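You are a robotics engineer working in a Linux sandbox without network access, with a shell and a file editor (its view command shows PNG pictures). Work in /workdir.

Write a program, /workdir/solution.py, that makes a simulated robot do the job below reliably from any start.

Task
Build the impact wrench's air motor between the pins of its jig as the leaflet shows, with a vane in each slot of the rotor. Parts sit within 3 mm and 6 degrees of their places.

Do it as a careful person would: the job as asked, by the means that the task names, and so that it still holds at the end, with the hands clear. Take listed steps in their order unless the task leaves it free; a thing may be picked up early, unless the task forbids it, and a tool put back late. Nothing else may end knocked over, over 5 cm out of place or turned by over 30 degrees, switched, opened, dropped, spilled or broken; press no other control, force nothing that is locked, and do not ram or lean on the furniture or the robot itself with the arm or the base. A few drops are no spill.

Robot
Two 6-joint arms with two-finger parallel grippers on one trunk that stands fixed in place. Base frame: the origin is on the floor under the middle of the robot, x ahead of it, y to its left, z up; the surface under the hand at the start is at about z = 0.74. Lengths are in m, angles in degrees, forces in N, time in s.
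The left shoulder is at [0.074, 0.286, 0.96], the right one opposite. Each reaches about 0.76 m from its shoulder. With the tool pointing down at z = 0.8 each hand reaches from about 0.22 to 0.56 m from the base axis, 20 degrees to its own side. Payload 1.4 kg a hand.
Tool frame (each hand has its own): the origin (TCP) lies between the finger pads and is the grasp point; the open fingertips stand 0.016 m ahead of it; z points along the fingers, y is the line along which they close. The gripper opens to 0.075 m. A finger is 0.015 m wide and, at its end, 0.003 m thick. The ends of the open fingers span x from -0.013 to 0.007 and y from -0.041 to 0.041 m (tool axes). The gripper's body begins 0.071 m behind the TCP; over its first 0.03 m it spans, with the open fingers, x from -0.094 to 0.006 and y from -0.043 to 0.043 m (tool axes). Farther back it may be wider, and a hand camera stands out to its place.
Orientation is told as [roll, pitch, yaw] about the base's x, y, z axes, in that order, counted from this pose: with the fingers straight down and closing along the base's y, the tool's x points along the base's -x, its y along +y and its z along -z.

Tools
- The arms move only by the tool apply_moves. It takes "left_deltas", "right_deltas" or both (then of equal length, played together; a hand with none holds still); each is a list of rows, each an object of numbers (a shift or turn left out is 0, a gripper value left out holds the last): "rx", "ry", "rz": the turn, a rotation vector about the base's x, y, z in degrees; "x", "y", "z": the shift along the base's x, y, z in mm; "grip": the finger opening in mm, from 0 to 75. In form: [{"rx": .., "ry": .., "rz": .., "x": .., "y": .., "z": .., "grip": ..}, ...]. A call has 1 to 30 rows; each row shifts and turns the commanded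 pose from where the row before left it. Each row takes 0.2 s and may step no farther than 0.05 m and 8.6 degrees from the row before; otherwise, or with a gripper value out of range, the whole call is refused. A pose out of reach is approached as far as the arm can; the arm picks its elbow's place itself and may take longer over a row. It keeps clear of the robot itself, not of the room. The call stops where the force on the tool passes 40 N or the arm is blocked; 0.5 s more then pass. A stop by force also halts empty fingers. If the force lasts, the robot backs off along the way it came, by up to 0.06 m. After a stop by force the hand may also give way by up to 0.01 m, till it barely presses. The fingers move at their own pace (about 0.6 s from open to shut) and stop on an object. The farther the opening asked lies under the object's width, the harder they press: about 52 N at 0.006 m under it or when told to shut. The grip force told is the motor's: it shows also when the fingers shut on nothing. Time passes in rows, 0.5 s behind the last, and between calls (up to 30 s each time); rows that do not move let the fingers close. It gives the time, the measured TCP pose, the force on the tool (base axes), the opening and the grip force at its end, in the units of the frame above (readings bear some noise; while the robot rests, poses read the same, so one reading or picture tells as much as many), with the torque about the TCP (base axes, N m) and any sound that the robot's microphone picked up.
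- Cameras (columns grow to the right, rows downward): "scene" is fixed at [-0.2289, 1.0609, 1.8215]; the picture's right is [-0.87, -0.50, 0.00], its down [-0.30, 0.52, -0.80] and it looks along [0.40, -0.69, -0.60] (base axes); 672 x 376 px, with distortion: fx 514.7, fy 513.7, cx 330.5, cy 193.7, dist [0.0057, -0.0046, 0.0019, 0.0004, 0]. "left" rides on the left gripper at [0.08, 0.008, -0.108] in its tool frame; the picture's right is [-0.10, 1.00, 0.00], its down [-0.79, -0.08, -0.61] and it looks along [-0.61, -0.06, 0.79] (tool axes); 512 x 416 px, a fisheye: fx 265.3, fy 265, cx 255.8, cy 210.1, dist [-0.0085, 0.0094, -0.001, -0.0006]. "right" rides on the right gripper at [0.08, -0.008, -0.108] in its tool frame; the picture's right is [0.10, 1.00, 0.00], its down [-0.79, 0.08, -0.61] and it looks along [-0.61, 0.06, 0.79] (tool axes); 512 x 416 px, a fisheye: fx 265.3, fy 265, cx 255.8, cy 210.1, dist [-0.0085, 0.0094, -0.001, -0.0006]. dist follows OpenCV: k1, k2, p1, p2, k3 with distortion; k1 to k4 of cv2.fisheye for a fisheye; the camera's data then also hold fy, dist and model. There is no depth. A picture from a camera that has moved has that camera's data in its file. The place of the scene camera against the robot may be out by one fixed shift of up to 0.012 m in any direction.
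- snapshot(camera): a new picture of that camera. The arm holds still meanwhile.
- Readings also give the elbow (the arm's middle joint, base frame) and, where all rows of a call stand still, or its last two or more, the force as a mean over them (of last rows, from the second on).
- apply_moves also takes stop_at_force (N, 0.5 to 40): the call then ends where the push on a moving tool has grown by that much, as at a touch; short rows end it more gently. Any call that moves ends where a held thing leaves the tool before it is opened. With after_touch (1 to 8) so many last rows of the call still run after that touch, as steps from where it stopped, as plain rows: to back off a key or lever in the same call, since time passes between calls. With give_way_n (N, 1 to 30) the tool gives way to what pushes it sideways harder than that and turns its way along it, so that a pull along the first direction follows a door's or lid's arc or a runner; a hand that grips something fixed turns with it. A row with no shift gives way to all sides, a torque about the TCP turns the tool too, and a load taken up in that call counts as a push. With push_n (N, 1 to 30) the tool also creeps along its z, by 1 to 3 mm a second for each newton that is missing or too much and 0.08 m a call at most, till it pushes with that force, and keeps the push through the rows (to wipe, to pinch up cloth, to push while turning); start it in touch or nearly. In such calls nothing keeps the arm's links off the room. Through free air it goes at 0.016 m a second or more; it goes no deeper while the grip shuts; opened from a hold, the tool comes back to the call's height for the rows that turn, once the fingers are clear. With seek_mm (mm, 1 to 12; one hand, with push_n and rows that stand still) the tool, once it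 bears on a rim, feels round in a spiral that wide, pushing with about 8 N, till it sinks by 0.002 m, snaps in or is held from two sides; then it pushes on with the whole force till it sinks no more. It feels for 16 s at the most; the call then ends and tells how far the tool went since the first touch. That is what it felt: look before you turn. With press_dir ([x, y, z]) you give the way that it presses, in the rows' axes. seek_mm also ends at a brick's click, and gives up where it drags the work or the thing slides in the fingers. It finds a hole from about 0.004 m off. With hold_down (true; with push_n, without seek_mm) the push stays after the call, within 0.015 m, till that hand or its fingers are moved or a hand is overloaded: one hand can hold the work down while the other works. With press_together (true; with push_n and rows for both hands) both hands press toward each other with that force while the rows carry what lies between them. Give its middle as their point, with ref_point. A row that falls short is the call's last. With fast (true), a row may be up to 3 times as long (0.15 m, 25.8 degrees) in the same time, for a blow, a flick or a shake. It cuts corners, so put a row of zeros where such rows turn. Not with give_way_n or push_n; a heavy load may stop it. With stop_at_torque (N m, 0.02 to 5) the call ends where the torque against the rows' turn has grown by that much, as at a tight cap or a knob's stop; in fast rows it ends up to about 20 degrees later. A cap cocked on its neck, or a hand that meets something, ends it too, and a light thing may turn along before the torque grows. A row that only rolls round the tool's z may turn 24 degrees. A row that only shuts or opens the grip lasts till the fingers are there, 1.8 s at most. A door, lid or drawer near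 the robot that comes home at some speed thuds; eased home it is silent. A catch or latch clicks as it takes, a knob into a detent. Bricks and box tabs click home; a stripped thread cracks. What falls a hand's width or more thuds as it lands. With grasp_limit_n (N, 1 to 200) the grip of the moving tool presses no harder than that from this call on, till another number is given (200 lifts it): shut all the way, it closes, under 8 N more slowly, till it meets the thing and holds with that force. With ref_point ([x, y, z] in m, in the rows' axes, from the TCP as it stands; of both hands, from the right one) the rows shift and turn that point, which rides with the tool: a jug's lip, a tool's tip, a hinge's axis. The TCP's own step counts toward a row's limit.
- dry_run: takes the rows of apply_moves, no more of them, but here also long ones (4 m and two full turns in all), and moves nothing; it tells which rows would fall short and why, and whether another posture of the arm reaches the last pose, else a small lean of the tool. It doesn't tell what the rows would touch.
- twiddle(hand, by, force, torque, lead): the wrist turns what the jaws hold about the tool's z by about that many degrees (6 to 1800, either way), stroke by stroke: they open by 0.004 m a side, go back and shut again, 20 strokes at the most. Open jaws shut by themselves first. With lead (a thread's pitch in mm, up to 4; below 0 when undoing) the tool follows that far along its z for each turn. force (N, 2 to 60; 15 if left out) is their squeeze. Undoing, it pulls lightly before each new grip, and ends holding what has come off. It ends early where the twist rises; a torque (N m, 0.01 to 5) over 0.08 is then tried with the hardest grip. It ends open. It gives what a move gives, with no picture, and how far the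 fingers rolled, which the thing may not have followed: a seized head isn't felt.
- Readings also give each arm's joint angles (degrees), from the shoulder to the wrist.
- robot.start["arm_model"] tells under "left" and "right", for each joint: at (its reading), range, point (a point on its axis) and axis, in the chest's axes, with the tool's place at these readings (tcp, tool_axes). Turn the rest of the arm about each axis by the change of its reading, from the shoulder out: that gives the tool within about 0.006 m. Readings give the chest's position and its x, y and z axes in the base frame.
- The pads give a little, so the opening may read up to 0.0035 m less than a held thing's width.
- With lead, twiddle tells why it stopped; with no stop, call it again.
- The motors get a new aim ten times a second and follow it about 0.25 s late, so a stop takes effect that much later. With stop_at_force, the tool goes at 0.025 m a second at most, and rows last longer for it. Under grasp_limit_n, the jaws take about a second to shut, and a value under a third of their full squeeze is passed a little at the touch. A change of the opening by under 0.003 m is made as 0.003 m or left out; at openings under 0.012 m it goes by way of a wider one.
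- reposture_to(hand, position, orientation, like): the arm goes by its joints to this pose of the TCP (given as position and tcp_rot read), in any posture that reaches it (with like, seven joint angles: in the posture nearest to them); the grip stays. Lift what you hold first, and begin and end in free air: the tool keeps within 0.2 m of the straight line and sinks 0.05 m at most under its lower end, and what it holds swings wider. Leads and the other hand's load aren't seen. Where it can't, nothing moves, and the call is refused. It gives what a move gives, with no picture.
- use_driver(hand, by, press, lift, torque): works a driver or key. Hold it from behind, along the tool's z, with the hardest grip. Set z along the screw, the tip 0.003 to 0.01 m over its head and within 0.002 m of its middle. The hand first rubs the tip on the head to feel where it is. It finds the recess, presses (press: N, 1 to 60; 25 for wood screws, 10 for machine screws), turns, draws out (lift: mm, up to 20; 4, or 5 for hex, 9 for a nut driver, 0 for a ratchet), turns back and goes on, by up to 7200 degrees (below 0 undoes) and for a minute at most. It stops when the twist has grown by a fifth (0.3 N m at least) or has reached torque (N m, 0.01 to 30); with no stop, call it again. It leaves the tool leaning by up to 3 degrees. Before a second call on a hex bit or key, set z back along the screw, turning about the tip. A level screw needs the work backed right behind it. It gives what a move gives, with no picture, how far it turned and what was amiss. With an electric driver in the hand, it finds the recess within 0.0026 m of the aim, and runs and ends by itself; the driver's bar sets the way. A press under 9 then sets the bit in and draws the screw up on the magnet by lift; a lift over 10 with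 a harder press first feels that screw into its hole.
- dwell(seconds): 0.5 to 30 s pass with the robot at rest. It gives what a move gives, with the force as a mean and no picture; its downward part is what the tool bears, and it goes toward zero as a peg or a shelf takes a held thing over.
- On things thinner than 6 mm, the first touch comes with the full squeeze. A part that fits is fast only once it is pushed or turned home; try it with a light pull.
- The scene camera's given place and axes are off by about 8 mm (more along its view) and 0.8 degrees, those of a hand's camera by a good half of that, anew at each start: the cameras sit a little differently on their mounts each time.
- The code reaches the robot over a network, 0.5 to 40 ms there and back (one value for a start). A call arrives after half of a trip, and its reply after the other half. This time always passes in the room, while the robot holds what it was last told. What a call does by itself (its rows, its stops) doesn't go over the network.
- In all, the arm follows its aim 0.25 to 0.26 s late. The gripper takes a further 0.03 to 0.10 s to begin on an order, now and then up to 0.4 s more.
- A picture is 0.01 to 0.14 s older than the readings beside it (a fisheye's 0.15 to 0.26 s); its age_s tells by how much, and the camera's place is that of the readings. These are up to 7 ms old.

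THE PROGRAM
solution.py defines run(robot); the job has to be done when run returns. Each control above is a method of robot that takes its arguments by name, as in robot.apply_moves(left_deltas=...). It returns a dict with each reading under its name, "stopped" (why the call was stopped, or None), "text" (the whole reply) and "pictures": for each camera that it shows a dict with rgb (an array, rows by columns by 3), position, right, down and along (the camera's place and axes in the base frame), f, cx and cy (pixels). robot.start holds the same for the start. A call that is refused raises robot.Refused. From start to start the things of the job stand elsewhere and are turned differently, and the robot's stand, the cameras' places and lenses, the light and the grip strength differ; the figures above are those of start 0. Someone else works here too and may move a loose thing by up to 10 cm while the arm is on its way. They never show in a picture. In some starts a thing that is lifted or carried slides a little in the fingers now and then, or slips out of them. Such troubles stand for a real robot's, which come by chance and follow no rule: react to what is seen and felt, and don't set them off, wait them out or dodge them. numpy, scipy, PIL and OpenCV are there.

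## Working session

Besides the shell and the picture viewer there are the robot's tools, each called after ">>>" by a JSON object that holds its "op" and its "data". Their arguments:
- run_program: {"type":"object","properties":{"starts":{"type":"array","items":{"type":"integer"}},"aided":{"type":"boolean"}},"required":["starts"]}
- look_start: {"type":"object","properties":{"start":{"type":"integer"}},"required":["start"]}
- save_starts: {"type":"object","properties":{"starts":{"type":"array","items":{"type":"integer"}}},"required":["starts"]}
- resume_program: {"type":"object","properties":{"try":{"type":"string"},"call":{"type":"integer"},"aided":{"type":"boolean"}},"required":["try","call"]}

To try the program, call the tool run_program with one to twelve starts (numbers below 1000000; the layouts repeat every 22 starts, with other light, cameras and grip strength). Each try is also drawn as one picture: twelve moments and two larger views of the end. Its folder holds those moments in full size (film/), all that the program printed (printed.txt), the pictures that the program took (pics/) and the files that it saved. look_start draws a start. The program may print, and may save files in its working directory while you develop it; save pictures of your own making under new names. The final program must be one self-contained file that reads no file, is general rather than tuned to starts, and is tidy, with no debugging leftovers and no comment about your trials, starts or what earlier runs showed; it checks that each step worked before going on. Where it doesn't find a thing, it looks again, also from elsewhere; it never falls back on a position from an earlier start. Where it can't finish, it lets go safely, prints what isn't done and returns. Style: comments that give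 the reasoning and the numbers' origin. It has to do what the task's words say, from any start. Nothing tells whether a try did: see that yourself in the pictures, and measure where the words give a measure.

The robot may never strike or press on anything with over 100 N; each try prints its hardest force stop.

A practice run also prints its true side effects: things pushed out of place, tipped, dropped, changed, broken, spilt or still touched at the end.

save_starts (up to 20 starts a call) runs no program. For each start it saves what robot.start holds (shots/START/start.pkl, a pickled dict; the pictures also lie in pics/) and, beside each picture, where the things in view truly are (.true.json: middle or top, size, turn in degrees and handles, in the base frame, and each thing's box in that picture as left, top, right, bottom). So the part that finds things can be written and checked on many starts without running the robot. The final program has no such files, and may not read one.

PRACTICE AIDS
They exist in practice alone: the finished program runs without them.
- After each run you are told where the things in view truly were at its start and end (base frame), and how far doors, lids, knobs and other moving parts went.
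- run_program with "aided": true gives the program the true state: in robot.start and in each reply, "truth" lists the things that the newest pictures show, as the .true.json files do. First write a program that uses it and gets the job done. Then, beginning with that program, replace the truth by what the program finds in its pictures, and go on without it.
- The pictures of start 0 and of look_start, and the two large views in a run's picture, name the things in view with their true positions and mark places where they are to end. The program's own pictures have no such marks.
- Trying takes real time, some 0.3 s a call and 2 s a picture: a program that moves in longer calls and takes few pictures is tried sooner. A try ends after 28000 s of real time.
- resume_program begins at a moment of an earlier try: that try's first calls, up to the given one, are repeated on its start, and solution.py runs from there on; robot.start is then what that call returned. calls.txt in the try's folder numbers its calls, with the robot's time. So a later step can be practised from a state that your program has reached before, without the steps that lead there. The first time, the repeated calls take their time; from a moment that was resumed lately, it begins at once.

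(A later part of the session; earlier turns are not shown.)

```bash
cd /workdir && cat src/80_moves*
```

```text
# ---------------------------------------------------------------- taking things up and setting them down

PAD = 11.0  # the middle of the pads' ends lies this far ahead of the TCP


class Grasps:
    """Ways to hold a thing: tool poses (p, R) in its frame, and what each is worth beforehand.

    `place` gives the middle of the pads' ends for each lean, as (back from the axis, height).
    `width` is what the fingers meet, `opening` how wide they come, `lift` how far up they are clear of it.
    """

    def __init__(self, shape, yaws, leans, places, width, opening, lift):
        rows = [(yaw, lean, *place) for yaw in yaws for lean in leans for place in places(lean)]
        self.yaw, self.lean, back, height = np.array(rows, float).T
        self.R = attitude(self.yaw, self.lean)
        self.p = np.outer(height, EZ) - back[:, None] * (attitude(self.yaw, 0) @ -EX) - PAD * self.R[..., 2]
        clear = Hand(opening, whole=True).gap((shape.points - self.p[:, None]) @ self.R).min(1) > 1
        self.worth = np.where(clear, -0.15 * np.abs(self.lean - 15) - 0.5 * np.abs(back), -np.inf)
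        self.width, self.opening, self.lift = width, opening, lift
        self.release = min(OPEN, max(width + 9, 13))  # under 12 mm the fingers go by way of a wider opening

    def tools(self, pose, which):
        return pose @ self.p[which], pose.R @ self.R[which]

    def holds(self, arm):
        """The pads give a little, so the opening reads less than the width."""
        return max(self.width - 3.5, 0.8) < arm.opening < self.width + 2


def tip_drop(lean):
    """How far the fingers' lowest corner lies below the middle of the pads' ends."""
    return 5 * np.cos(np.radians(lean)) + 6.5 * np.abs(np.sin(np.radians(lean)))


def ring_grasps(shape):
    """Across the outside, away from the notches; an end plate with the fingertips 2 mm above its underside."""
    yaws = [yaw for yaw in range(0, 360, 6) if abs(wrap(yaw - 90, 180)) > 27]
    places = lambda lean: [(0, max(2 + tip_drop(lean), shape.HEIGHT - 13))]
    grasps = Grasps(shape, yaws, range(0, 51, 5), places, 2 * shape.RADIUS, OPEN, 35)
    grasps.worth -= 0.2 * np.maximum(np.abs(wrap(grasps.yaw, 180)) - 40, 0)  # a notch shows best when it faces the camera
    grasps.worth -= np.maximum(grasps.lean - 40, 0)  # leaning farther, the camera gets too low to see the top
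    return grasps


def shaft_grasps(pose):
    """Of a rotor that stands, all round; of one that lies, with the fingers closing level."""
    yaws, leans = range(0, 360, 10), range(0, 51, 5)
    if pose.tilt > 20:
        yaws, leans = [heading(-pose.R[2])], range(40, 66, 5)
    grasps = Grasps(Rotor(), yaws, leans, lambda lean: [(0, 52)], 2 * Rotor.SHAFT_R, 34, 30)
    grasps.worth -= np.maximum(grasps.lean - 45, 0)  # leaning farther, the camera gets too low to see into the cylinder
    return grasps


def lying_grasps(shape, pose):
    """Of a round thing that lies: from above, either way round, with the pads' ends a little past its axis.
    First by the body; a rotor then by the shaft, for when its body lies against something."""
    leans = [side * lean for side in (1, -1) for lean in range(40, 141, 5)]
    holds = [(shape.RADIUS, 2, (14, 20, 26), 45)] + [(Rotor.SHAFT_R, 5, (52,), 35)] * isinstance(shape, Rotor)
    for radius, past, heights, lift in holds:
        places = lambda lean: [(-past * np.sign(lean), height) for height in heights]
        grasps = Grasps(shape, heading(pose.R[2]) + np.array([0, 180]), leans, places, 2 * radius, min(OPEN, 2 * radius + 24), lift)
        grasps.worth += 0.15 * (np.abs(grasps.lean - 15) - np.abs(np.abs(grasps.lean) - 90))
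        yield grasps


def vane_grasps():
    """By the faces, at the top, so that most of it can go into its slot."""
    places = lambda lean: [(back, Vane.HEIGHT - 5) for back in (-4.5, -3, -1.5, 0, 1.5, 3)]
    return Grasps(Vane(), [0, 180], range(5, 51, 5), places, 2 * Vane.HALF_Y, 24, 28)


class Move:
    """A plan: this arm takes the thing with the tool at `grasp` in the thing's frame, and brings it to `goal`."""

    def __init__(self, arm, thing, grasps, which, goal, merit):
        self.arm, self.thing, self.grasps, self.goal, self.merit = arm, thing, grasps, goal, merit
        self.grasp = Pose(grasps.p[which], grasps.R[which])


class Handling(Bench):
    def rate(self, arm, thing, grasps, poses, which, openings, lift):
        """How well the grasps `which` (columns) suit a thing at each of some poses (rows)."""
        merits = np.full((len(poses), len(which)), -np.inf)
        if which.any():
            p, R = (np.concatenate(parts) for parts in zip(*(grasps.tools(pose, which) for pose in poses)))
            merits[:, which] = self.ease(arm, p, R, openings, [0, lift], self.known(thing)).reshape(len(poses), -1)
        return merits

    def taking(self, arm, thing, grasps, starts, which):
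        """The camera, too, should have a free view of the thing."""
        merits = grasps.worth + self.rate(arm, thing, grasps, starts, which & (grasps.worth > -np.inf), [grasps.opening], grasps.lift + 10)
        eyes = grasps.p + grasps.R @ arm.mount.p
        return merits - [40 * hidden(start @ eyes, start @ (EZ * thing.shape.HEIGHT), self.known(thing), 0) for start in starts]

    def setting(self, arm, thing, grasps, goals, which):
        lift = max(grasps.lift, OVER_ALL - (goals[0] @ thing.shape.points)[:, 2].min())
        return self.rate(arm, thing, grasps, goals, which, [grasps.width, grasps.release], 40 if thing.holder is self.jig else lift)

    def plan(self, thing, grasps, goals, worths=0.0):
        """The best move of a thing to one of these goals, or None."""
        # Away from the jig, heights are seen to some mm only.
        start, moves = max(thing.pose, on_table(thing.shape, thing.pose), key=lambda pose: pose.p[2]), []
        for arm in self.arms:
            taking = self.taking(arm, thing, grasps, [start], True)[0]
            merits = self.setting(arm, thing, grasps, goals, taking > -np.inf) + taking + np.reshape(worths, (-1, 1))
            goal, grasp = np.unravel_index(merits.argmax(), merits.shape)
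            moves.append(Move(arm, thing, grasps, grasp, goals[goal], merits.max()))
        return max((move for move in moves if move.merit > -np.inf), key=lambda move: move.merit, default=None)

    def plan_stopover(self, thing, grasps, stops, later_grasps, goals):
        """A move to one of these poses on the table; best to one from which a single move leads to a goal."""
        onward = np.full(len(stops), -100.0)
        for arm in self.arms:
            setting = self.setting(arm, thing, later_grasps, goals, later_grasps.worth > -np.inf).max(0)
            onward = np.maximum(onward, (self.taking(arm, thing, later_grasps, stops, setting > -np.inf) + setting).max(1))
        return self.plan(thing, grasps, stops, onward)

    def close_on(self, move):
        """Brings the fingers around a thing, looking at it on the way, and shuts them."""
        arm, thing, grasps = move.arm, move.thing, move.grasps
        planned, name = thing.pose, thing.shape.NAME
        self.travel(arm, (thing.pose @ move.grasp).moved(EZ * grasps.lift))
        arm.fingers(grasps.opening)
        for lift in (10, 0, 0, 0, None):
            view = self.look(arm)
            if not self.see(view, thing, 8 if lift else 4) or np.abs(thing.pose.minus(planned)).max() > 15:
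                raise Trouble(f"the {name} is not where it was")
            miss = np.abs((thing.pose @ move.grasp).minus(view.tool))
            if miss[:3].max() < 1.3 and miss[3:].max() < 3:
                break
            if lift is None and miss.max() > 4 or arm.reading.p[2] > arm.aim.p[2] + 9:
                raise Trouble(f"the hand doesn't get to the {name}")
            if lift:
                arm.move((thing.pose @ move.grasp).moved(EZ * lift))
            elif lift is not None:
                arm.come_down(thing.pose @ move.grasp)
        arm.fingers(0)
        if not grasps.holds(arm):
            arm.fingers(grasps.opening)
            raise Trouble(f"the fingers missed the {name}")
        # The pads have centred it between them.
        grip = view.tool.inv() @ thing.pose
        arm.held, arm.squeezed = thing, arm.opening
        thing.grip = grip.moved(-EY * (grip @ (EZ * (move.grasp @ (EZ * PAD))[2]))[1])

    def pick(self, move):
        self.close_on(move)
        move.thing.holder = None
        move.arm.move(move.arm.goal.moved(EZ * (move.grasps.lift + 10)), pace=6)

    def let_go(self, move):
        arm, thing = move.arm, move.thing
        thing.pose, thing.grip, arm.held = arm.goal @ thing.grip, None, None
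        arm.fingers(move.grasps.release)
        arm.move(arm.goal.moved(EZ * move.grasps.lift), pace=6)

    def set_down(self, move, pose):
        """On the table. The aim lies 3 mm too low, so that the thing surely bears on it."""
        arm, thing = move.arm, move.thing
        self.travel(arm, pose.moved(EZ * 15) @ thing.grip.inv())
        self.look(arm)
        arm.move(pose.moved(-EZ * 3) @ thing.grip.inv(), pace=3)
        self.let_go(move)
        thing.pose = pose

    def miss(self, arm, base, target, load_free=True):
        """How far the held thing is from a pose in the frame of the thing `base`, along that pose's axes."""
        view = self.look(arm, load_free)
        if not self.see(view, base):
            raise Trouble(f"the {base.shape.NAME} is not to be seen")
        return ((base.pose @ target).inv() @ view.tool @ arm.held.grip).minus(Pose())

    def align(self, arm, base, target, within):
        """Brings the held thing to a pose in free air; `within` is what will do along its x and y."""
        slacks = []
        for attempt in range(6):
            arm.come_down(base.pose @ target @ arm.held.grip.inv())
            miss = self.miss(arm, base, target)
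            if (np.abs(miss) < np.r_[within, 1.5, 1, 1, 1.5] * (1 + 0.2 * attempt)).all():
                return
            slacks.append(arm.slack)
            arm.slack = np.mean(slacks, axis=0)  # part of each miss is chance, which the next one won't repeat
        if np.abs(miss).max() > 2.5:
            raise Trouble(f"the hand doesn't bring the {arm.held.shape.NAME} to its place")

    def lower(self, arm, base, target, wiggle=()):
        """Lowers the held thing to a pose; tells how far from that it stays, along the pose's axes.

        The arm gives by about 1 mm per newton up and down, so a thing that stands on a rim bears on it lightly,
        and a wiggle (shifts along the thing's x and y, and turns about its z) lets it find the opening.
        An outstretched arm that gives also slides outward, by up to 0.8 mm for each mm.
        """
        steps = [(0, 0, 0), *wiggle, (0, 0, 0)]
        arm.move(*(base.pose @ target @ upright((x, y, 0), yaw) @ arm.held.grip.inv() for x, y, yaw in steps), pace=4, turning=2)
        slack = arm.slack
        miss = self.miss(arm, base, target, load_free=False)[:3]
        arm.slack = slack  # what holds the thing back is no error of the arm's
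        if np.hypot(*miss[:2]) > 4.5 + 0.6 * max(miss[2], 0):
            raise Trouble(f"the {arm.held.shape.NAME} has gone down beside its place")
        return miss

    def enter(self, arm, base, rim, within, *patterns):
        """Starts the held thing into an opening; `rim` is its pose where it meets that.
        Pictures tell least about the distance from the camera, so later tries aim a little nearer and farther."""
        for size, farther in ((4, 0), (5, -1.5), (6, 1.5)):
            sight = unit((base.pose @ rim.p - arm.goal @ arm.mount.p) * [1, 1, 0])
            aim = rim.moved(farther * sight @ base.pose.R)
            self.align(arm, base, aim.moved(EZ * 3), within)
            slid = np.zeros(3)
            for wiggle in [np.zeros((0, 3))] + [pattern(size) for pattern in patterns]:
                miss = self.lower(arm, base, aim.moved(-EZ * 7), wiggle - slid)
                if miss[2] < 3.5:
                    return
                slid = miss * [1, 1, 0]
        raise Trouble(f"the {arm.held.shape.NAME} doesn't go in")

    def seat(self, arm, base, goal):
        """Lowers the held thing till it is at its goal; each further try aims lower, and so presses harder."""
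        for beyond, wiggle in ((0, ()), (3, ()), (3, spiral(2.5)), (6, spiral(4))):
            if self.lower(arm, base, goal.moved(-EZ * beyond), wiggle)[2] < 2.5 + beyond:
                return
        raise Trouble(f"the {arm.held.shape.NAME} doesn't go down to its seat")


def spiral(size):
    """Friction and backlash swallow the first 2 mm of a wiggle."""
    return [(*(radius * level(36 * step)[:2]), 0.6 * radius * np.sin(0.4 * step))
            for step, radius in enumerate(np.linspace(1.5, size, int(10 * size)))]


def zigzag(size):
    return [(0, y, 0) for x, y, yaw in spiral(size)]


def twist(size):
    return [(0, 0, share * size) for share in (0.5, -0.5, 1, -1)]
```

```bash
cd /workdir && cat src/90_job*
```

```text
# ---------------------------------------------------------------- the job

LEAFLET_SLOT = 30.0  # the heading of a slot in the leaflet's pictures
VANE_DEPTH = 15.0  # deeper, the fingers would meet the rotor's shaft; the vane slides the rest of the way
SLOTS = range(0, 360, 60)  # the slots' headings in the rotor's frame


def room_in_slot(way):
    """How much play a vane has between the hub and the cylinder's wall, in a slot with this heading."""
    return Cylinder.BORE + Cylinder.BORE_AT[1] * np.cos(np.radians(way)) - Rotor.SLOT_R - 2 * Vane.HALF_X


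def in_slot(way, play, depth, flip=0):
    """A vane's pose in the rotor's frame, `play` mm off the hub."""
    return upright((Rotor.SLOT_R + Vane.HALF_X + play) * level(way) + EZ * (Rotor.HEIGHT - depth), way + flip)


class Job(Handling):
    def __init__(self, robot):
        super().__init__(robot)
        self.stack = [self.black, self.cylinder, self.rotor, self.bronze]  # in the leaflet's order
        self.empty = list(SLOTS)
        self.move = None  # the latest one
        self.in_doubt = True

    def missing(self):
        """What is left to do, in order."""
        names = [part.shape.NAME for part in self.stack if part.holder is not self.jig]
        return names[:-1] + ["vane"] * len(self.empty) + names[-1:]

    def step(self):
        if self.in_doubt:
            self.take_stock()
            return
        part = next(part for part in self.stack if part.holder is not self.jig)
        if part is self.rotor:
            self.fit_rotor()
        elif part is not self.bronze:
            self.fit_ring(part)
        elif self.empty:
            self.fit_vane()
        else:
            self.bring_slot(SLOTS, LEAFLET_SLOT, 2.5)
            self.fit_ring(part)

    def take_stock(self):
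        """Finds out afresh whether the part last handled is in the jig, and where the rest is."""
        if self.move:
            self.move.arm.failed_at.append(self.move.arm.goal)
        self.free_hands()
        if self.move and self.move.thing in self.stack:
            part, views = self.move.thing, []
            part.holder = None
            while len(views) < 2 and not part.holder:
                views.append(self.inspect(np.zeros(3), views))
                self.see_seated(views[-1], part)
        if self.move and self.rotor.holder and self.move.thing is not self.bronze:
            self.check_slots(SLOTS, [])
        self.move = None
        self.survey()
        self.vanes = [vane for vane in self.vanes if vane.pose]
        self.in_doubt = False

    def free_hands(self):
        """A rotor that was being turned stays in the jig; anything else goes to a free place on the table."""
        move = self.move
        if move:
            self.picture(move.arm)
        if move and move.arm.held:
            if move.thing.holder:
                return self.let_go(move)
            spot = next(iter(self.free_spots(35, move.thing.pose.p, 1)), move.thing.pose.p)
            self.set_down(move, on_table(move.thing.shape, Pose(spot, move.thing.pose.R)))

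    def take(self, move, name):
        if not move:
            raise Trouble(f"no hand can bring the {name} to its place")
        self.move = move
        self.pick(move)

    def fetch(self, part, grasps_at, goals):
        """Takes up a part for one of these goals; where no single move will do, it is first set down anew."""
        for _ in range(3):
            move = self.plan(part, grasps_at(part.pose), goals)
            if move:
                break
            self.rearrange(part, grasps_at, goals)
        self.take(move, part.shape.NAME)
        return move

    def rearrange(self, part, grasps_at, goals):
        """Turns a part on the table, or moves it to a free place, to where a hand gets it better.
        A rotor that lies stays so, since it would hardly stand on its stub; a ring is stood up."""
        stays = part is self.rotor and part.pose.tilt > 20
        lies = stays or part.pose.tilt > 50
        flat = turn_onto(part.pose.R[:, 2], unit(part.pose.R[:, 2] * [1, 1, 0]) if stays else EZ) @ part.pose.R
        spots = self.free_spots(42, -EX * 130, 10 if stays else 4) if lies else [part.pose.p] + self.free_spots(42, part.pose.p, 2)
        stops = [on_table(part.shape, Pose(spot, turn(EZ * yaw) @ flat) @ Pose(-EZ * part.shape.HEIGHT / 2))
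                 for spot in spots for yaw in range(0, 360, 15 if stays else 45)]
        move = None
        for grasps in lying_grasps(part.shape, part.pose) if lies else [grasps_at(part.pose)]:
            move = move or stops and self.plan_stopover(part, grasps, stops, grasps_at(stops[0]), goals)
        self.take(move, part.shape.NAME)
        self.set_down(move, move.goal)
        if not self.see(self.look(move.arm), part, 8, 180):
            raise Trouble(f"the {part.shape.NAME} didn't stay where it was put")

    def put_in(self, move, base, above, stages):
        """Carries the held thing to a pose above its place, and takes it through the stages of going in."""
        for tries_left in (2, 1, 0):
            try:
                self.travel(move.arm, base.pose @ above @ move.thing.grip.inv())
                self.look(move.arm)
                for stage, *arguments in stages:
                    stage(move.arm, base, *arguments)
                return
            except Trouble:
                if not (tries_left and move.arm.held):
                    raise

    def leave(self, move):
        self.let_go(move)
        move.thing.pose = move.goal
        if not self.see_seated(self.look(move.arm), move.thing, 15):
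            raise Trouble(f"the {move.thing.shape.NAME} is not to be seen at its place")

    def fit_ring(self, ring):
        # The leaflet has the cylinder's thick wall on the label's side.
        goals = [upright(ring.seat, yaw) for yaw in range(-90, 270, ring.shape.SYMMETRY)]
        move = self.fetch(ring, lambda pose: ring_grasps(ring.shape), goals)
        rim = Pose(EZ * Jig.PIN_TOP, move.goal.R)
        self.put_in(move, self.jig, rim.moved(EZ * 12), [(self.enter, rim, (0.6, 0.6), twist, spiral), (self.seat, move.goal)])
        self.leave(move)

    def fit_rotor(self):
        """Its body goes into the middle of the bore, then its stub into the black plate."""
        move = self.fetch(self.rotor, shaft_grasps, [upright(self.rotor.seat, yaw) for yaw in range(0, 360, 10)])
        rim = move.goal.moved(EX * Cylinder.BORE_AT[1] + EZ * Cylinder.HEIGHT)
        self.put_in(move, self.jig, rim.moved(EZ * (Jig.PIN_TOP + 10 - ON_CYLINDER)),
                    [(self.enter, rim, (1, 1), spiral), (self.seat, rim.moved(-EZ * 20)),
                     (self.enter, move.goal.moved(EZ * Rotor.STUB), (0.5, 0.5), spiral), (self.seat, move.goal)])
        self.leave(move)

    def turn_rotor(self, angle):
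        """By this angle or, where no hand can do that in one go, by a part of it."""
        rotor, shares = self.rotor, np.array([1, 0.5, 0.25])
        goals = [rotor.pose.moved(by=EZ * share * np.clip(angle, -70, 70)) for share in shares]
        move = self.plan(rotor, shaft_grasps(rotor.pose), goals, 30 * shares)
        if not move:
            raise Trouble("no hand can turn the rotor")
        self.move, angle = move, wrap(move.goal.yaw - rotor.pose.yaw)
        self.close_on(move)
        start = move.arm.goal @ rotor.grip
        move.arm.move(*(start.moved(by=EZ * step) @ rotor.grip.inv() for step in np.linspace(0, angle, 2 + int(abs(angle) / 4))))
        self.leave(move)

    def bring_slot(self, slots, way, within):
        """Turns the rotor till one of these slots has this heading in the room; tells which one."""
        for attempt in range(12):
            slot = min(slots, key=lambda slot: abs(wrap(way - self.rotor.pose.yaw - slot)))
            angle = wrap(way - self.rotor.pose.yaw - slot)
            if abs(angle) < within + min(0.5 * attempt, 2):
                return slot
            self.turn_rotor(angle)
        raise Trouble("the rotor doesn't follow the hand")

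    def plan_vane(self, vane, ways):
        """Into a slot with one of these headings in the room; the more play it has there, the better."""
        goals = [Pose(self.rotor.pose.p) @ in_slot(way, 0.5, VANE_DEPTH, flip) for way in ways for flip in (0, 180)]
        worths = np.repeat([3 * min(room_in_slot(way), 5) - 0.05 * abs(wrap(way - LEAFLET_SLOT, 60)) for way in ways], 2)
        move = self.plan(vane, vane_grasps(), goals, worths)
        if not move:
            self.vanes.append(self.vanes.pop(0))
            raise Trouble("no hand can bring the vane to a slot")
        return move

    def fit_vane(self):
        """The bore leaves a vane room only away from the thick wall, so an empty slot is first turned there."""
        if not self.vanes:
            raise Trouble("a vane is not to be found")
        rotor, vane = self.rotor, self.vanes[0]
        slot = self.bring_slot(self.empty, heading(self.plan_vane(vane, range(-100, 101, 10)).goal.p - rotor.pose.p), 5.5)
        way = rotor.pose.yaw + slot
        move = self.plan_vane(vane, [way])
        self.take(move, "vane")
        flip = 180 * round(wrap(move.goal.yaw - way) / 180)
        rim = in_slot(slot, room_in_slot(way) / 2, 0, flip)
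        self.put_in(move, rotor, rim.moved(EZ * 25), [(self.enter, rim, (1, 0.3), zigzag), (self.seat, in_slot(slot, 0.5, VANE_DEPTH, flip))])
        self.let_go(move)
        self.vanes.remove(vane)
        self.check_slots([slot], [self.look(move.arm)])
        if slot in self.empty:
            raise Trouble("the vane is not to be seen in its slot")

    def check_slots(self, slots, views):
        """Notes which of these slots are empty. The shaft or a pin hides one of them from each side."""
        unseen, rotor = set(slots), self.rotor
        for k in range(7):
            if k in (3, 5):
                self.turn_rotor(25)
            if k == len(views):
                views.append(self.inspect(rotor.seat, views[-2:]))
            if not self.see(views[k], rotor):
                continue
            for slot in sorted(unseen):
                filled = shows_filled(views[k], rotor.pose @ upright((0, 0, 0), slot), self.known())
                if filled is not None:
                    unseen.remove(slot)
                    self.empty = [other for other in self.empty if other != slot] + [slot] * (not filled)
            if not unseen:
                return
        raise Trouble("the rotor's slots are not to be seen")


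def run(robot):
    job, troubles = Job(robot), []
    while job.missing() and troubles.count(len(job.missing())) < 8:
        try:
            job.step()
        except (Trouble, robot.Refused) as trouble:
            print(f"{trouble}; looking again")
            troubles.append(len(job.missing()))
            job.in_doubt = True
    for last_step in [job.free_hands] + [arm.park for arm in job.arms]:
        for _ in range(3):
            try:
                last_step()
                break
            except (Trouble, robot.Refused) as trouble:
                print(trouble)
    print("not done: " + ", ".join(job.missing()) if job.missing() else "the air motor is built")
```

```bash
cd /workdir && cat src/10_geom.py src/20_shapes.py src/25_parts.py
```

```text
from functools import cached_property

import cv2
import numpy as np
from scipy.spatial import ConvexHull
from scipy.spatial.transform import Rotation

# ---------------------------------------------------------------- geometry (mm, degrees)

EX, EY, EZ = np.eye(3)


def unit(v):
    return v / np.maximum(np.linalg.norm(v, axis=-1, keepdims=True), 1e-12)


def turn(vector):
    """Rotation matrix of a rotation vector in degrees."""
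    return Rotation.from_rotvec(vector, degrees=True).as_matrix()


def turn_of(matrix):
    return Rotation.from_matrix(matrix).as_rotvec(degrees=True)


def turn_onto(a, b):
    """The smallest rotation that takes direction a to direction b."""
    axis = np.cross(a, b)
    return turn(unit(axis) * np.degrees(np.arctan2(np.linalg.norm(axis), a @ b)))


def heading(v):
    return np.degrees(np.arctan2(v[1], v[0]))


def level(angle):
    """The level unit vector with this heading."""
    return np.array([np.cos(np.radians(angle)), np.sin(np.radians(angle)), 0.0])


def wrap(angle, period=360.0):
    return (angle + period / 2) % period - period / 2


class Pose:
    """A rigid transform; `pose @ points` maps them from its own frame to its parent's."""

    def __init__(self, p=(0, 0, 0), R=np.eye(3)):
        self.p, self.R = np.array(p, float), np.array(R, float)

    def __matmul__(self, other):
        if isinstance(other, Pose):
            return Pose(self.R @ other.p + self.p, self.R @ other.R)
        return np.asarray(other, float) @ self.R.T + self.p

    def inv(self):
        return Pose(-self.R.T @ self.p, self.R.T)

    def moved(self, shift=(0, 0, 0), by=(0, 0, 0)):
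        """Shifted, and turned about its own origin, both along the parent's axes."""
        return Pose(self.p + shift, turn(by) @ self.R)

    def minus(self, other):
        """The shift and the turn that lead from `other` to this pose, as six numbers."""
        return np.r_[self.p - other.p, turn_of(self.R @ other.R.T)]

    @property
    def yaw(self):
        return heading((turn_onto(self.R[:, 2], EZ) @ self.R)[:, 0])

    @property
    def tilt(self):
        return np.degrees(np.arccos(np.clip(self.R[2, 2], -1, 1)))


def upright(p, yaw=0.0):
    return Pose(p, turn(EZ * yaw))


# ---------------------------------------------------------------- shapes: edges to look for, solids that hide them and are in the way

class Round:
    """A solid cylinder or a tube along z."""

    def __init__(self, radius, z0, z1, centre=(0, 0), bore=0.0, bore_centre=(0, 0)):
        self.radius, self.z0, self.z1, self.bore = radius, z0, z1, bore
        self.centre, self.bore_centre = np.array(centre, float), np.array(bore_centre, float)
        self.points = np.vstack([arc(radius, z, step=7, centre=centre)[:, :3] for z in np.linspace(z0, z1, int((z1 - z0) / 10) + 2)])

    def gap(self, points):
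        """About how far points lie outside."""
        sideways = np.linalg.norm(points[..., :2] - self.centre, axis=-1) - self.radius
        if self.bore:
            sideways = np.maximum(sideways, self.bore - np.linalg.norm(points[..., :2] - self.bore_centre, axis=-1))
        return np.maximum(sideways, np.maximum(self.z0 - points[..., 2], points[..., 2] - self.z1))

    def hides(self, points, eye, grow):
        step = eye - points

        def span(radius, centre):
            """The stretch of point + t * step that lies within this radius."""
            o, d = points[:, :2] - centre, step[:, :2]
            a = (d * d).sum(1) + 1e-9
            mid = -(o * d).sum(1) / a
            half = mid ** 2 - ((o * o).sum(1) - radius ** 2) / a
            half = np.where(half > 0, np.sqrt(np.abs(half)), -1.0)
            return mid - half, mid + half

        dz = np.where(np.abs(step[:, 2]) < 1e-6, 1e-6, step[:, 2])
        ta, tb = (self.z0 - grow - points[:, 2]) / dz, (self.z1 + grow - points[:, 2]) / dz
        t0, t1 = span(self.radius + grow, self.centre)
        t0 = np.maximum(np.maximum(t0, np.minimum(ta, tb)), 0)
        t1 = np.minimum(np.minimum(t1, np.maximum(ta, tb)), 1)
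        hit = t0 < t1
        if self.bore:
            b0, b1 = span(self.bore - grow, self.bore_centre)
            hit &= (t0 < b0) | (t1 > b1)
        return hit


class Hull:
    """The convex hull of some corners."""

    def __init__(self, corners):
        hull = ConvexHull(corners)
        self.corners, self.planes = hull.points, np.unique(hull.equations.round(6), axis=0)
        self.sides = {tuple(sorted(pair)) for face in hull.simplices for pair in zip(face, np.roll(face, 1))}

    @property
    def points(self):
        ends = self.corners[np.array(list(self.sides))]
        between = [np.linspace(a, b, min(4, int(np.linalg.norm(b - a) / 25)) + 2)[1:-1] for a, b in ends]
        return np.vstack([self.corners] + between)

    def gap(self, points):
        return (points @ self.planes[:, :3].T + self.planes[:, 3]).max(-1)

    def hides(self, points, eye, grow):
        outside = points @ self.planes[:, :3].T + self.planes[:, 3] - grow
        rate = (eye - points) @ self.planes[:, :3].T
        t = -outside / np.where(np.abs(rate) < 1e-9, 1e-9, rate)
        return np.where(rate < 0, t, 0).max(1).clip(0) < np.where(rate >= 0, t, 1).min(1).clip(None, 1)


def block(x0, x1, y0, y1, z0, z1):
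    return Hull([(x, y, z) for x in (x0, x1) for y in (y0, y1) for z in (z0, z1)])


# An edge is sampled as rows of seven numbers: a point, the edge's direction, and its kind.
# The kind tells what is known of its two sides: seen from the camera, the side to the left
# of the direction is the brighter, the bluer, ... one. (Weights of red, green and blue.)
ANY, BRIGHT, DARK, BLUE, RED, NOT_GREEN = range(6)
KINDS = unit(np.array([(0, 0, 0), (1, 1, 1), (-1, -1, -1), (-0.3, -0.7, 1), (1, -0.8, -0.2), (0.7, -1, 0.3)], np.float32))


def line(a, b, kind=ANY, step=2.0, margin=0.6):
    a, b = np.array(a, float), np.array(b, float)
    length = np.linalg.norm(b - a)
    count = max(2, int(round(length / step)))
    s = np.linspace(margin, length - margin, count)
    return np.c_[a + np.outer(s, (b - a) / length), np.tile(np.r_[(b - a) / length, kind], (count, 1))]


def path(corners, kind=ANY, step=2.0):
    return np.vstack([line(a, b, kind, step) for a, b in zip(corners, corners[1:])])


def rectangle(x0, x1, y0, y1, z, kind=ANY, step=2.0):
    """Counter-clockwise from above, so that the kind tells of the inside; likewise for arcs."""
    return path([(x0, y0, z), (x1, y0, z), (x1, y1, z), (x0, y1, z), (x0, y0, z)], kind, step)


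def arc(radius, z, kind=ANY, first=0.0, last=360.0, step=2.0, centre=(0, 0)):
    count = max(3, int(np.radians(last - first) * radius / step))
    a = np.radians(first + (last - first) * (np.arange(count) + 0.5) / count)
    c, s = np.cos(a), np.sin(a)
    return np.c_[centre[0] + radius * c, centre[1] + radius * s, z + 0 * a, -s, c, 0 * a, kind + 0 * a]


def flanks(radius, z0, z1, eye, kind=ANY, step=2.0, centre=(0, 0)):
    """The two outlines of a cylinder's side as seen from `eye`."""
    to_eye = eye[:2] - centre
    distance = np.linalg.norm(to_eye)
    if distance < 1.2 * radius:
        return np.zeros((0, 7))
    spread = np.degrees(np.arccos(radius / distance))
    left, right = (np.r_[centre, 0] + radius * level(heading(to_eye) + side * spread) for side in (-1, 1))
    return np.vstack([line(left + EZ * z1, left + EZ * z0, kind, step), line(right + EZ * z0, right + EZ * z1, kind, step)])


def placed(edges, pose):
    return np.c_[pose @ edges[:, :3], edges[:, 3:6] @ pose.R.T, edges[:, 6]]


def on_table(shape, pose):
    """The pose raised or lowered till the shape rests on the table."""
    return pose.moved(-EZ * (pose @ shape.points)[:, 2].min())


def spun(edges, angles):
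    """Copies of some edges, turned about z."""
    return np.vstack([placed(edges, upright((0, 0, 0), a)) for a in angles])


# ---------------------------------------------------------------- the things, as measured in close-up pictures
# Each stands upright in its own frame, with the origin in the middle of its underside.

def facing(eye, radius, centre=(0, 0)):
    """The headings between which a cylinder's side faces the eye."""
    to_eye = eye[:2] - centre
    spread = np.degrees(np.arccos(min(0.99, radius / max(np.linalg.norm(to_eye), 1e-6))))
    return heading(to_eye) - spread, heading(to_eye) + spread


def off_slots(edges, count, half_width):
    """Without the samples that fall into one of `count` radial slots, the first of which lies along x."""
    angle = wrap(np.degrees(np.arctan2(edges[:, 1], edges[:, 0])), 360 / count)
    return edges[np.hypot(edges[:, 0], edges[:, 1]) * np.abs(np.sin(np.radians(angle))) > half_width + 0.5]


class Shape:
    """`solids` make up a thing's body. `outline` gives the edges that stay put when a round thing
    turns about its axis, `marks` those that go round with it; it looks the same every SYMMETRY degrees."""
    SYMMETRY = None

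    @cached_property
    def points(self):
        return np.vstack([solid.points for solid in self.solids])

    def gap(self, points):
        return np.min([solid.gap(points) for solid in self.solids], axis=0)

    def edges(self, eye):
        return np.vstack([self.outline(eye), self.marks(eye)])

    def steepness(self, eye):
        """The sine of the angle at which the eye looks down on the top."""
        return unit(eye - EZ * self.HEIGHT)[2]


class Only(Shape):
    """A shape with some of its edges."""

    def __init__(self, shape, edges):
        self.solids, self.edges = shape.solids, edges


class Hand(Shape):
    """The gripper in the tool frame, at one opening; `whole` adds what its own camera never sees."""

    def __init__(self, opening, whole=False):
        self.half = opening / 2
        self.solids = [block(-98, 8, -62, 62, -140, -55)]
        for side in (1, -1):
            ends = [(6.5, 16, 2.7), (-6.5, 16, 2.7), (6.5, -10, 7.2), (-26, -10, 7.2)]
            roots = [(6.5, -10, 7.2), (-26, -10, 7.2), (6.5, -50, 23.5), (-58, -37, 18), (6.5, -62, 23.5), (-88, -62, 23.5)]
            for corners in (ends, roots):
                self.solids.append(Hull([(x, side * (self.half + y), z) for x, z, thick in corners for y in (0, thick)]))
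        if whole:
            camera = Pose((80, 0, -108), turn(EY * -37.6)) @ block(-16, 16, -26, 26, -30, 5).corners
            self.solids += [Hull(np.vstack([camera, block(0, 8, -26, 26, -150, -120).corners])), block(-85, -5, -40, 40, -240, -140)]

    def edges(self, eye):
        """The fingers' outlines: their outer edge on the camera's side, the tip, and the far edge of the pad."""
        outer = [(6.5, 22.1, -46), (6.5, 7.2, -10), (6.5, 2.65, 15.8), (6.5, 0.45, 15.8)]
        inner = [(-7.0, 0.45, 15), (-20, 0.45, 0), (-33, 0.45, -20)]
        return np.vstack([path([(x, side * (self.half + y), z) for x, y, z in corners[::side]], DARK)
                          for side in (1, -1) for corners in (outer, inner)])


class Jig(Shape):
    """The blue plate with its seat; the two pins stand on the y axis. FOOT and BRIM are where its chamfered edges show."""
    NAME = "jig"
    HALF_X, HALF_Y, FOOT, BASE = 42.2, 50.15, 1.4, 5.8
    SEAT_R, BRIM, SEAT, HOLE_R = 29.1, 14.5, 16.0, 6.8
    SCREW_X, SCREW_Y, SCREW_Z, SCREW_R = 34.2, 42.25, 8.7, 3.9
    LABEL_0, LABEL_1, LABEL_Y = -40.5, -30.8, 26.3
    PIN_Y, PIN_R, PIN_TOP = 25.6, 1.85, 84.5

    def __init__(self):
        self.solids = [block(-self.HALF_X, self.HALF_X, -self.HALF_Y, self.HALF_Y, 0, self.BASE),
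                       Round(self.SEAT_R, 0, self.BRIM, bore=self.HOLE_R)]
        self.solids += [Round(self.PIN_R, 0, self.PIN_TOP, (0, y)) for y in (-self.PIN_Y, self.PIN_Y)]

    def edges(self, eye):
        rim = rectangle(-self.HALF_X, self.HALF_X, -self.HALF_Y, self.HALF_Y, self.FOOT, BLUE, 2.5)
        rim[np.cross(rim[:, 3:6], eye - rim[:, :3])[:, 2] > 0, 2] = self.BASE  # far sides show their upper edge
        out = [rim, rectangle(self.LABEL_0, self.LABEL_1, -self.LABEL_Y, self.LABEL_Y, self.BASE, BRIGHT, 2.5),
               arc(self.SEAT_R, self.BRIM, step=3), arc(self.HOLE_R, self.BRIM, DARK)]
        out += [arc(self.SCREW_R, self.SCREW_Z, BRIGHT, centre=(a * self.SCREW_X, b * self.SCREW_Y))
                for a in (-1, 1) for b in (-1, 1)]
        out += [flanks(self.PIN_R, self.SEAT + 2, self.PIN_TOP - 3, eye, step=2.5, centre=(0, y))
                for y in (-self.PIN_Y, self.PIN_Y)]
        return np.vstack(out)


class Ring(Shape):
    """What the end plates and the cylinder share: a round outside with two notches on the x axis.
    RADIUS is where the chamfered rims show, LIP where the notches' edges do."""
    RADIUS, LIP, NOTCH_R, NOTCH_HALF = 27.0, 27.45, 23.0, 2.5
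    SYMMETRY, BORE_AT = 180, (0.0, 0.0)

    def __init__(self):
        self.solids = [Round(self.RADIUS, 0, self.HEIGHT, bore=self.BORE, bore_centre=self.BORE_AT)]

    def outline(self, eye):
        first, last = facing(eye, self.RADIUS)
        rim = [arc(self.RADIUS, self.HEIGHT, self.SHOULDER, first, last), arc(self.RADIUS, 0, self.FOOT, first, last),
               arc(self.RADIUS, self.HEIGHT, self.BACK, last, first + 360), flanks(self.RADIUS, 0, self.HEIGHT, eye, self.FOOT)]
        rim = off_slots(np.vstack(rim), 2, self.NOTCH_HALF)
        return np.vstack([rim, self.face()]) if self.steepness(eye) > 0.17 else rim  # a glancing view shows no details of the top

    def marks(self, eye):
        r, y, z = self.NOTCH_R, self.NOTCH_HALF, self.HEIGHT
        x = np.sqrt(self.LIP ** 2 - y ** 2)
        notch = [path([(x, y, z), (r, y, z), (r, -y, z), (x, -y, z)], self.NOTCH, 0.9),
                 line((x, y, 0), (x, y, z), self.NOTCH), line((x, -y, z), (x, -y, 0), self.NOTCH)]
        return spun(np.vstack(notch), (0, 180))


class BlackPlate(Ring):
    NAME, HEIGHT, BORE, LIP = "black end plate", 11.5, 4.9, 27.0
    BACK, SHOULDER, FOOT, NOTCH = DARK, BRIGHT, DARK, ANY
    SHRUNK = 0.98  # at a glancing view it mirrors its surroundings all along its outline, and looks this much smaller

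    def __init__(self):
        self.solids = [Round(self.SHRUNK * self.RADIUS, 0, self.HEIGHT, bore=self.BORE)]

    def face(self):
        return arc(self.BORE, self.HEIGHT, step=1.5)

    def edges(self, eye):
        edges, middle = super().edges(eye), EZ * self.HEIGHT / 2
        edges[:, :3] = middle + (edges[:, :3] - middle) * np.interp(self.steepness(eye), [0.14, 0.38], [self.SHRUNK, 1])
        return edges


class BronzePlate(Ring):
    NAME, HEIGHT, BORE, SEAL_IN, SEAL_OUT = "bronze end plate", 12.0, 5.75, 8.14, 12.13
    BACK, SHOULDER, FOOT, NOTCH = NOT_GREEN, BRIGHT, NOT_GREEN, DARK

    def face(self):
        return np.vstack([arc(self.BORE, self.HEIGHT, DARK), arc(self.SEAL_IN, self.HEIGHT, BRIGHT),
                          arc(self.SEAL_OUT, self.HEIGHT, DARK)])


class Cylinder(Ring):
    """Its bore is off the middle, so that the rotor touches the thick wall."""
    NAME, HEIGHT, BORE, BORE_AT, SYMMETRY = "cylinder", 40.0, 21.15, (0.0, 3.0), 360
    BACK, SHOULDER, FOOT, NOTCH = ANY, BRIGHT, DARK, DARK

    def face(self):
        return np.zeros((0, 7))

    def marks(self, eye):
        return np.vstack([super().marks(eye), arc(self.BORE, self.HEIGHT - 0.5, DARK, centre=self.BORE_AT),
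                          arc(self.BORE, 0, BRIGHT, centre=self.BORE_AT)])


class Rotor(Shape):
    """The origin is under the slotted body; the stub hangs below it, the splined shaft stands on it."""
    NAME, SYMMETRY = "rotor", 60
    RADIUS, HEIGHT, SLOT_R, SLOT_HALF = 18.0, 40.0, 6.4, 1.85
    SHAFT_R, SHAFT_TOP, STUB_R, STUB = 5.0, 60.6, 4.5, 11.0

    def __init__(self):
        self.solids = [Round(self.RADIUS, 0, self.HEIGHT), Round(self.SHAFT_R, 0, self.SHAFT_TOP),
                       Round(self.STUB_R, -self.STUB, 0)]

    def ends(self, eye):
        return np.vstack([flanks(self.SHAFT_R - 0.3, self.HEIGHT, self.SHAFT_TOP, eye), arc(self.SHAFT_R, self.SHAFT_TOP, step=1.5),
                          flanks(self.STUB_R, -self.STUB, 0, eye), arc(self.STUB_R, -self.STUB, step=1.5)])

    def rims(self):
        return off_slots(np.vstack([arc(self.RADIUS, self.HEIGHT), arc(self.RADIUS, 0)]), 6, self.SLOT_HALF)

    def outline(self, eye):
        return np.vstack([self.rims(), flanks(self.RADIUS, 0, self.HEIGHT, eye), self.ends(eye)])

    def edges(self, eye):
        """Without the flanks: they mirror what is behind them, and the nearest slot would be taken for them."""
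        return np.vstack([self.rims(), self.ends(eye), self.marks(eye)])

    def marks(self, eye):
        r, y, z = self.SLOT_R, self.SLOT_HALF, self.HEIGHT
        x = np.sqrt(self.RADIUS ** 2 - y ** 2)
        mouth = lambda height: [(x, y, height), (r, y, height), (r, -y, height), (x, -y, height)]
        # An end face shows its slots the less, the more glancing the view; the lower one lies in the shade.
        slot = [line((x, y, 0), (x, y, z), ANY), line((x, -y, z), (x, -y, 0), ANY)]
        steepness = self.steepness(eye)
        if steepness > 0.2:
            slot.append(path(mouth(z), DARK, max(1.2, 0.22 / steepness ** 2)))
        elif unit(eye)[2] < -0.4:
            slot.append(path(mouth(0)[::-1], ANY, 4))
        slots = spun(np.vstack(slot), range(0, 360, 60))
        # A slot seen from the side is too narrow to show both of its edges.
        aslant = (unit(slots[:, :2]) * unit(eye[:2] - slots[:, :2])).sum(1) < 0.35
        return slots[~(aslant & (np.abs(slots[:, 5]) > 0.5))]


class Vane(Shape):
    """Wide along x, thin along y."""
    NAME = "vane"
    HALF_X, HALF_Y, HEIGHT = 5.5, 1.5, 40.0

    def __init__(self):
        self.solids = [block(-self.HALF_X, self.HALF_X, -self.HALF_Y, self.HALF_Y, 0, self.HEIGHT)]

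    def edges(self, eye):
        return box_outline((self.HALF_X, self.HALF_Y, self.HEIGHT), eye, RED, 1.2)


def box_outline(size, eye, kind, step):
    """The edges of a box (half length, half width, height) at which a seen face meets an unseen one."""
    half, middle = np.array(size) * [1, 1, 0.5], EZ * size[2] / 2
    seen = lambda normal: normal @ (eye - middle) > np.abs(normal) @ half
    out = []
    for front in np.vstack([np.eye(3), -np.eye(3)]):
        for back in np.vstack([np.eye(3), -np.eye(3)]):
            if front @ back == 0 and seen(front) and not seen(back):
                along = np.cross(front, back)
                out.append(line(middle + (front + back - along) * half, middle + (front + back + along) * half, kind, step))
    return np.vstack(out)


class Rack(Shape):
    """The wooden block: six slots that hold a vane each, wide along x, and a hole for the rotor's stub.
    With `vanes`, the vanes in these slots count as part of it."""
    NAME = "rack"
    HALF_X, HALF_Y, HEIGHT, HOLE = 52.0, 82.0, 18.0, (0.0, 48.0)
    SLOTS = [np.array([x, y, 4.0]) for x in (35, 0, -35) for y in (-62, -17)]

    def __init__(self, vanes=()):
        self.vanes = vanes
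        self.solids = [block(-self.HALF_X, self.HALF_X, -self.HALF_Y, self.HALF_Y, 0, self.HEIGHT)]
        self.solids += [Hull(Vane().solids[0].corners + slot) for slot in vanes]

    def edges(self, eye):
        top = rectangle(-self.HALF_X, self.HALF_X, -self.HALF_Y, self.HALF_Y, self.HEIGHT, BRIGHT, 4)
        near = np.cross(top[:, 3:6], eye - top[:, :3])[:, 2] < 0
        vanes = [placed(Vane().edges(eye - slot), Pose(slot))[::2] for slot in self.vanes]
        return np.vstack([box_outline((self.HALF_X, self.HALF_Y, self.HEIGHT), eye, RED, 4), top[near], *vanes])


class Leaflet(Shape):
    """The card behind the jig, which leans back by 27 degrees. Others stand in a row with it, so it is
    taken as a long wall; the origin lies on its front foot."""
    NAME = "leaflet"

    def __init__(self):
        self.solids = [Hull([(x, y, z) for x, z in ((0, 0), (135, 265), (150, 0)) for y in (-450, 650)])]

    def edges(self, eye):
        return line(EY * 170, EY * -110, NOT_GREEN, 3)
```

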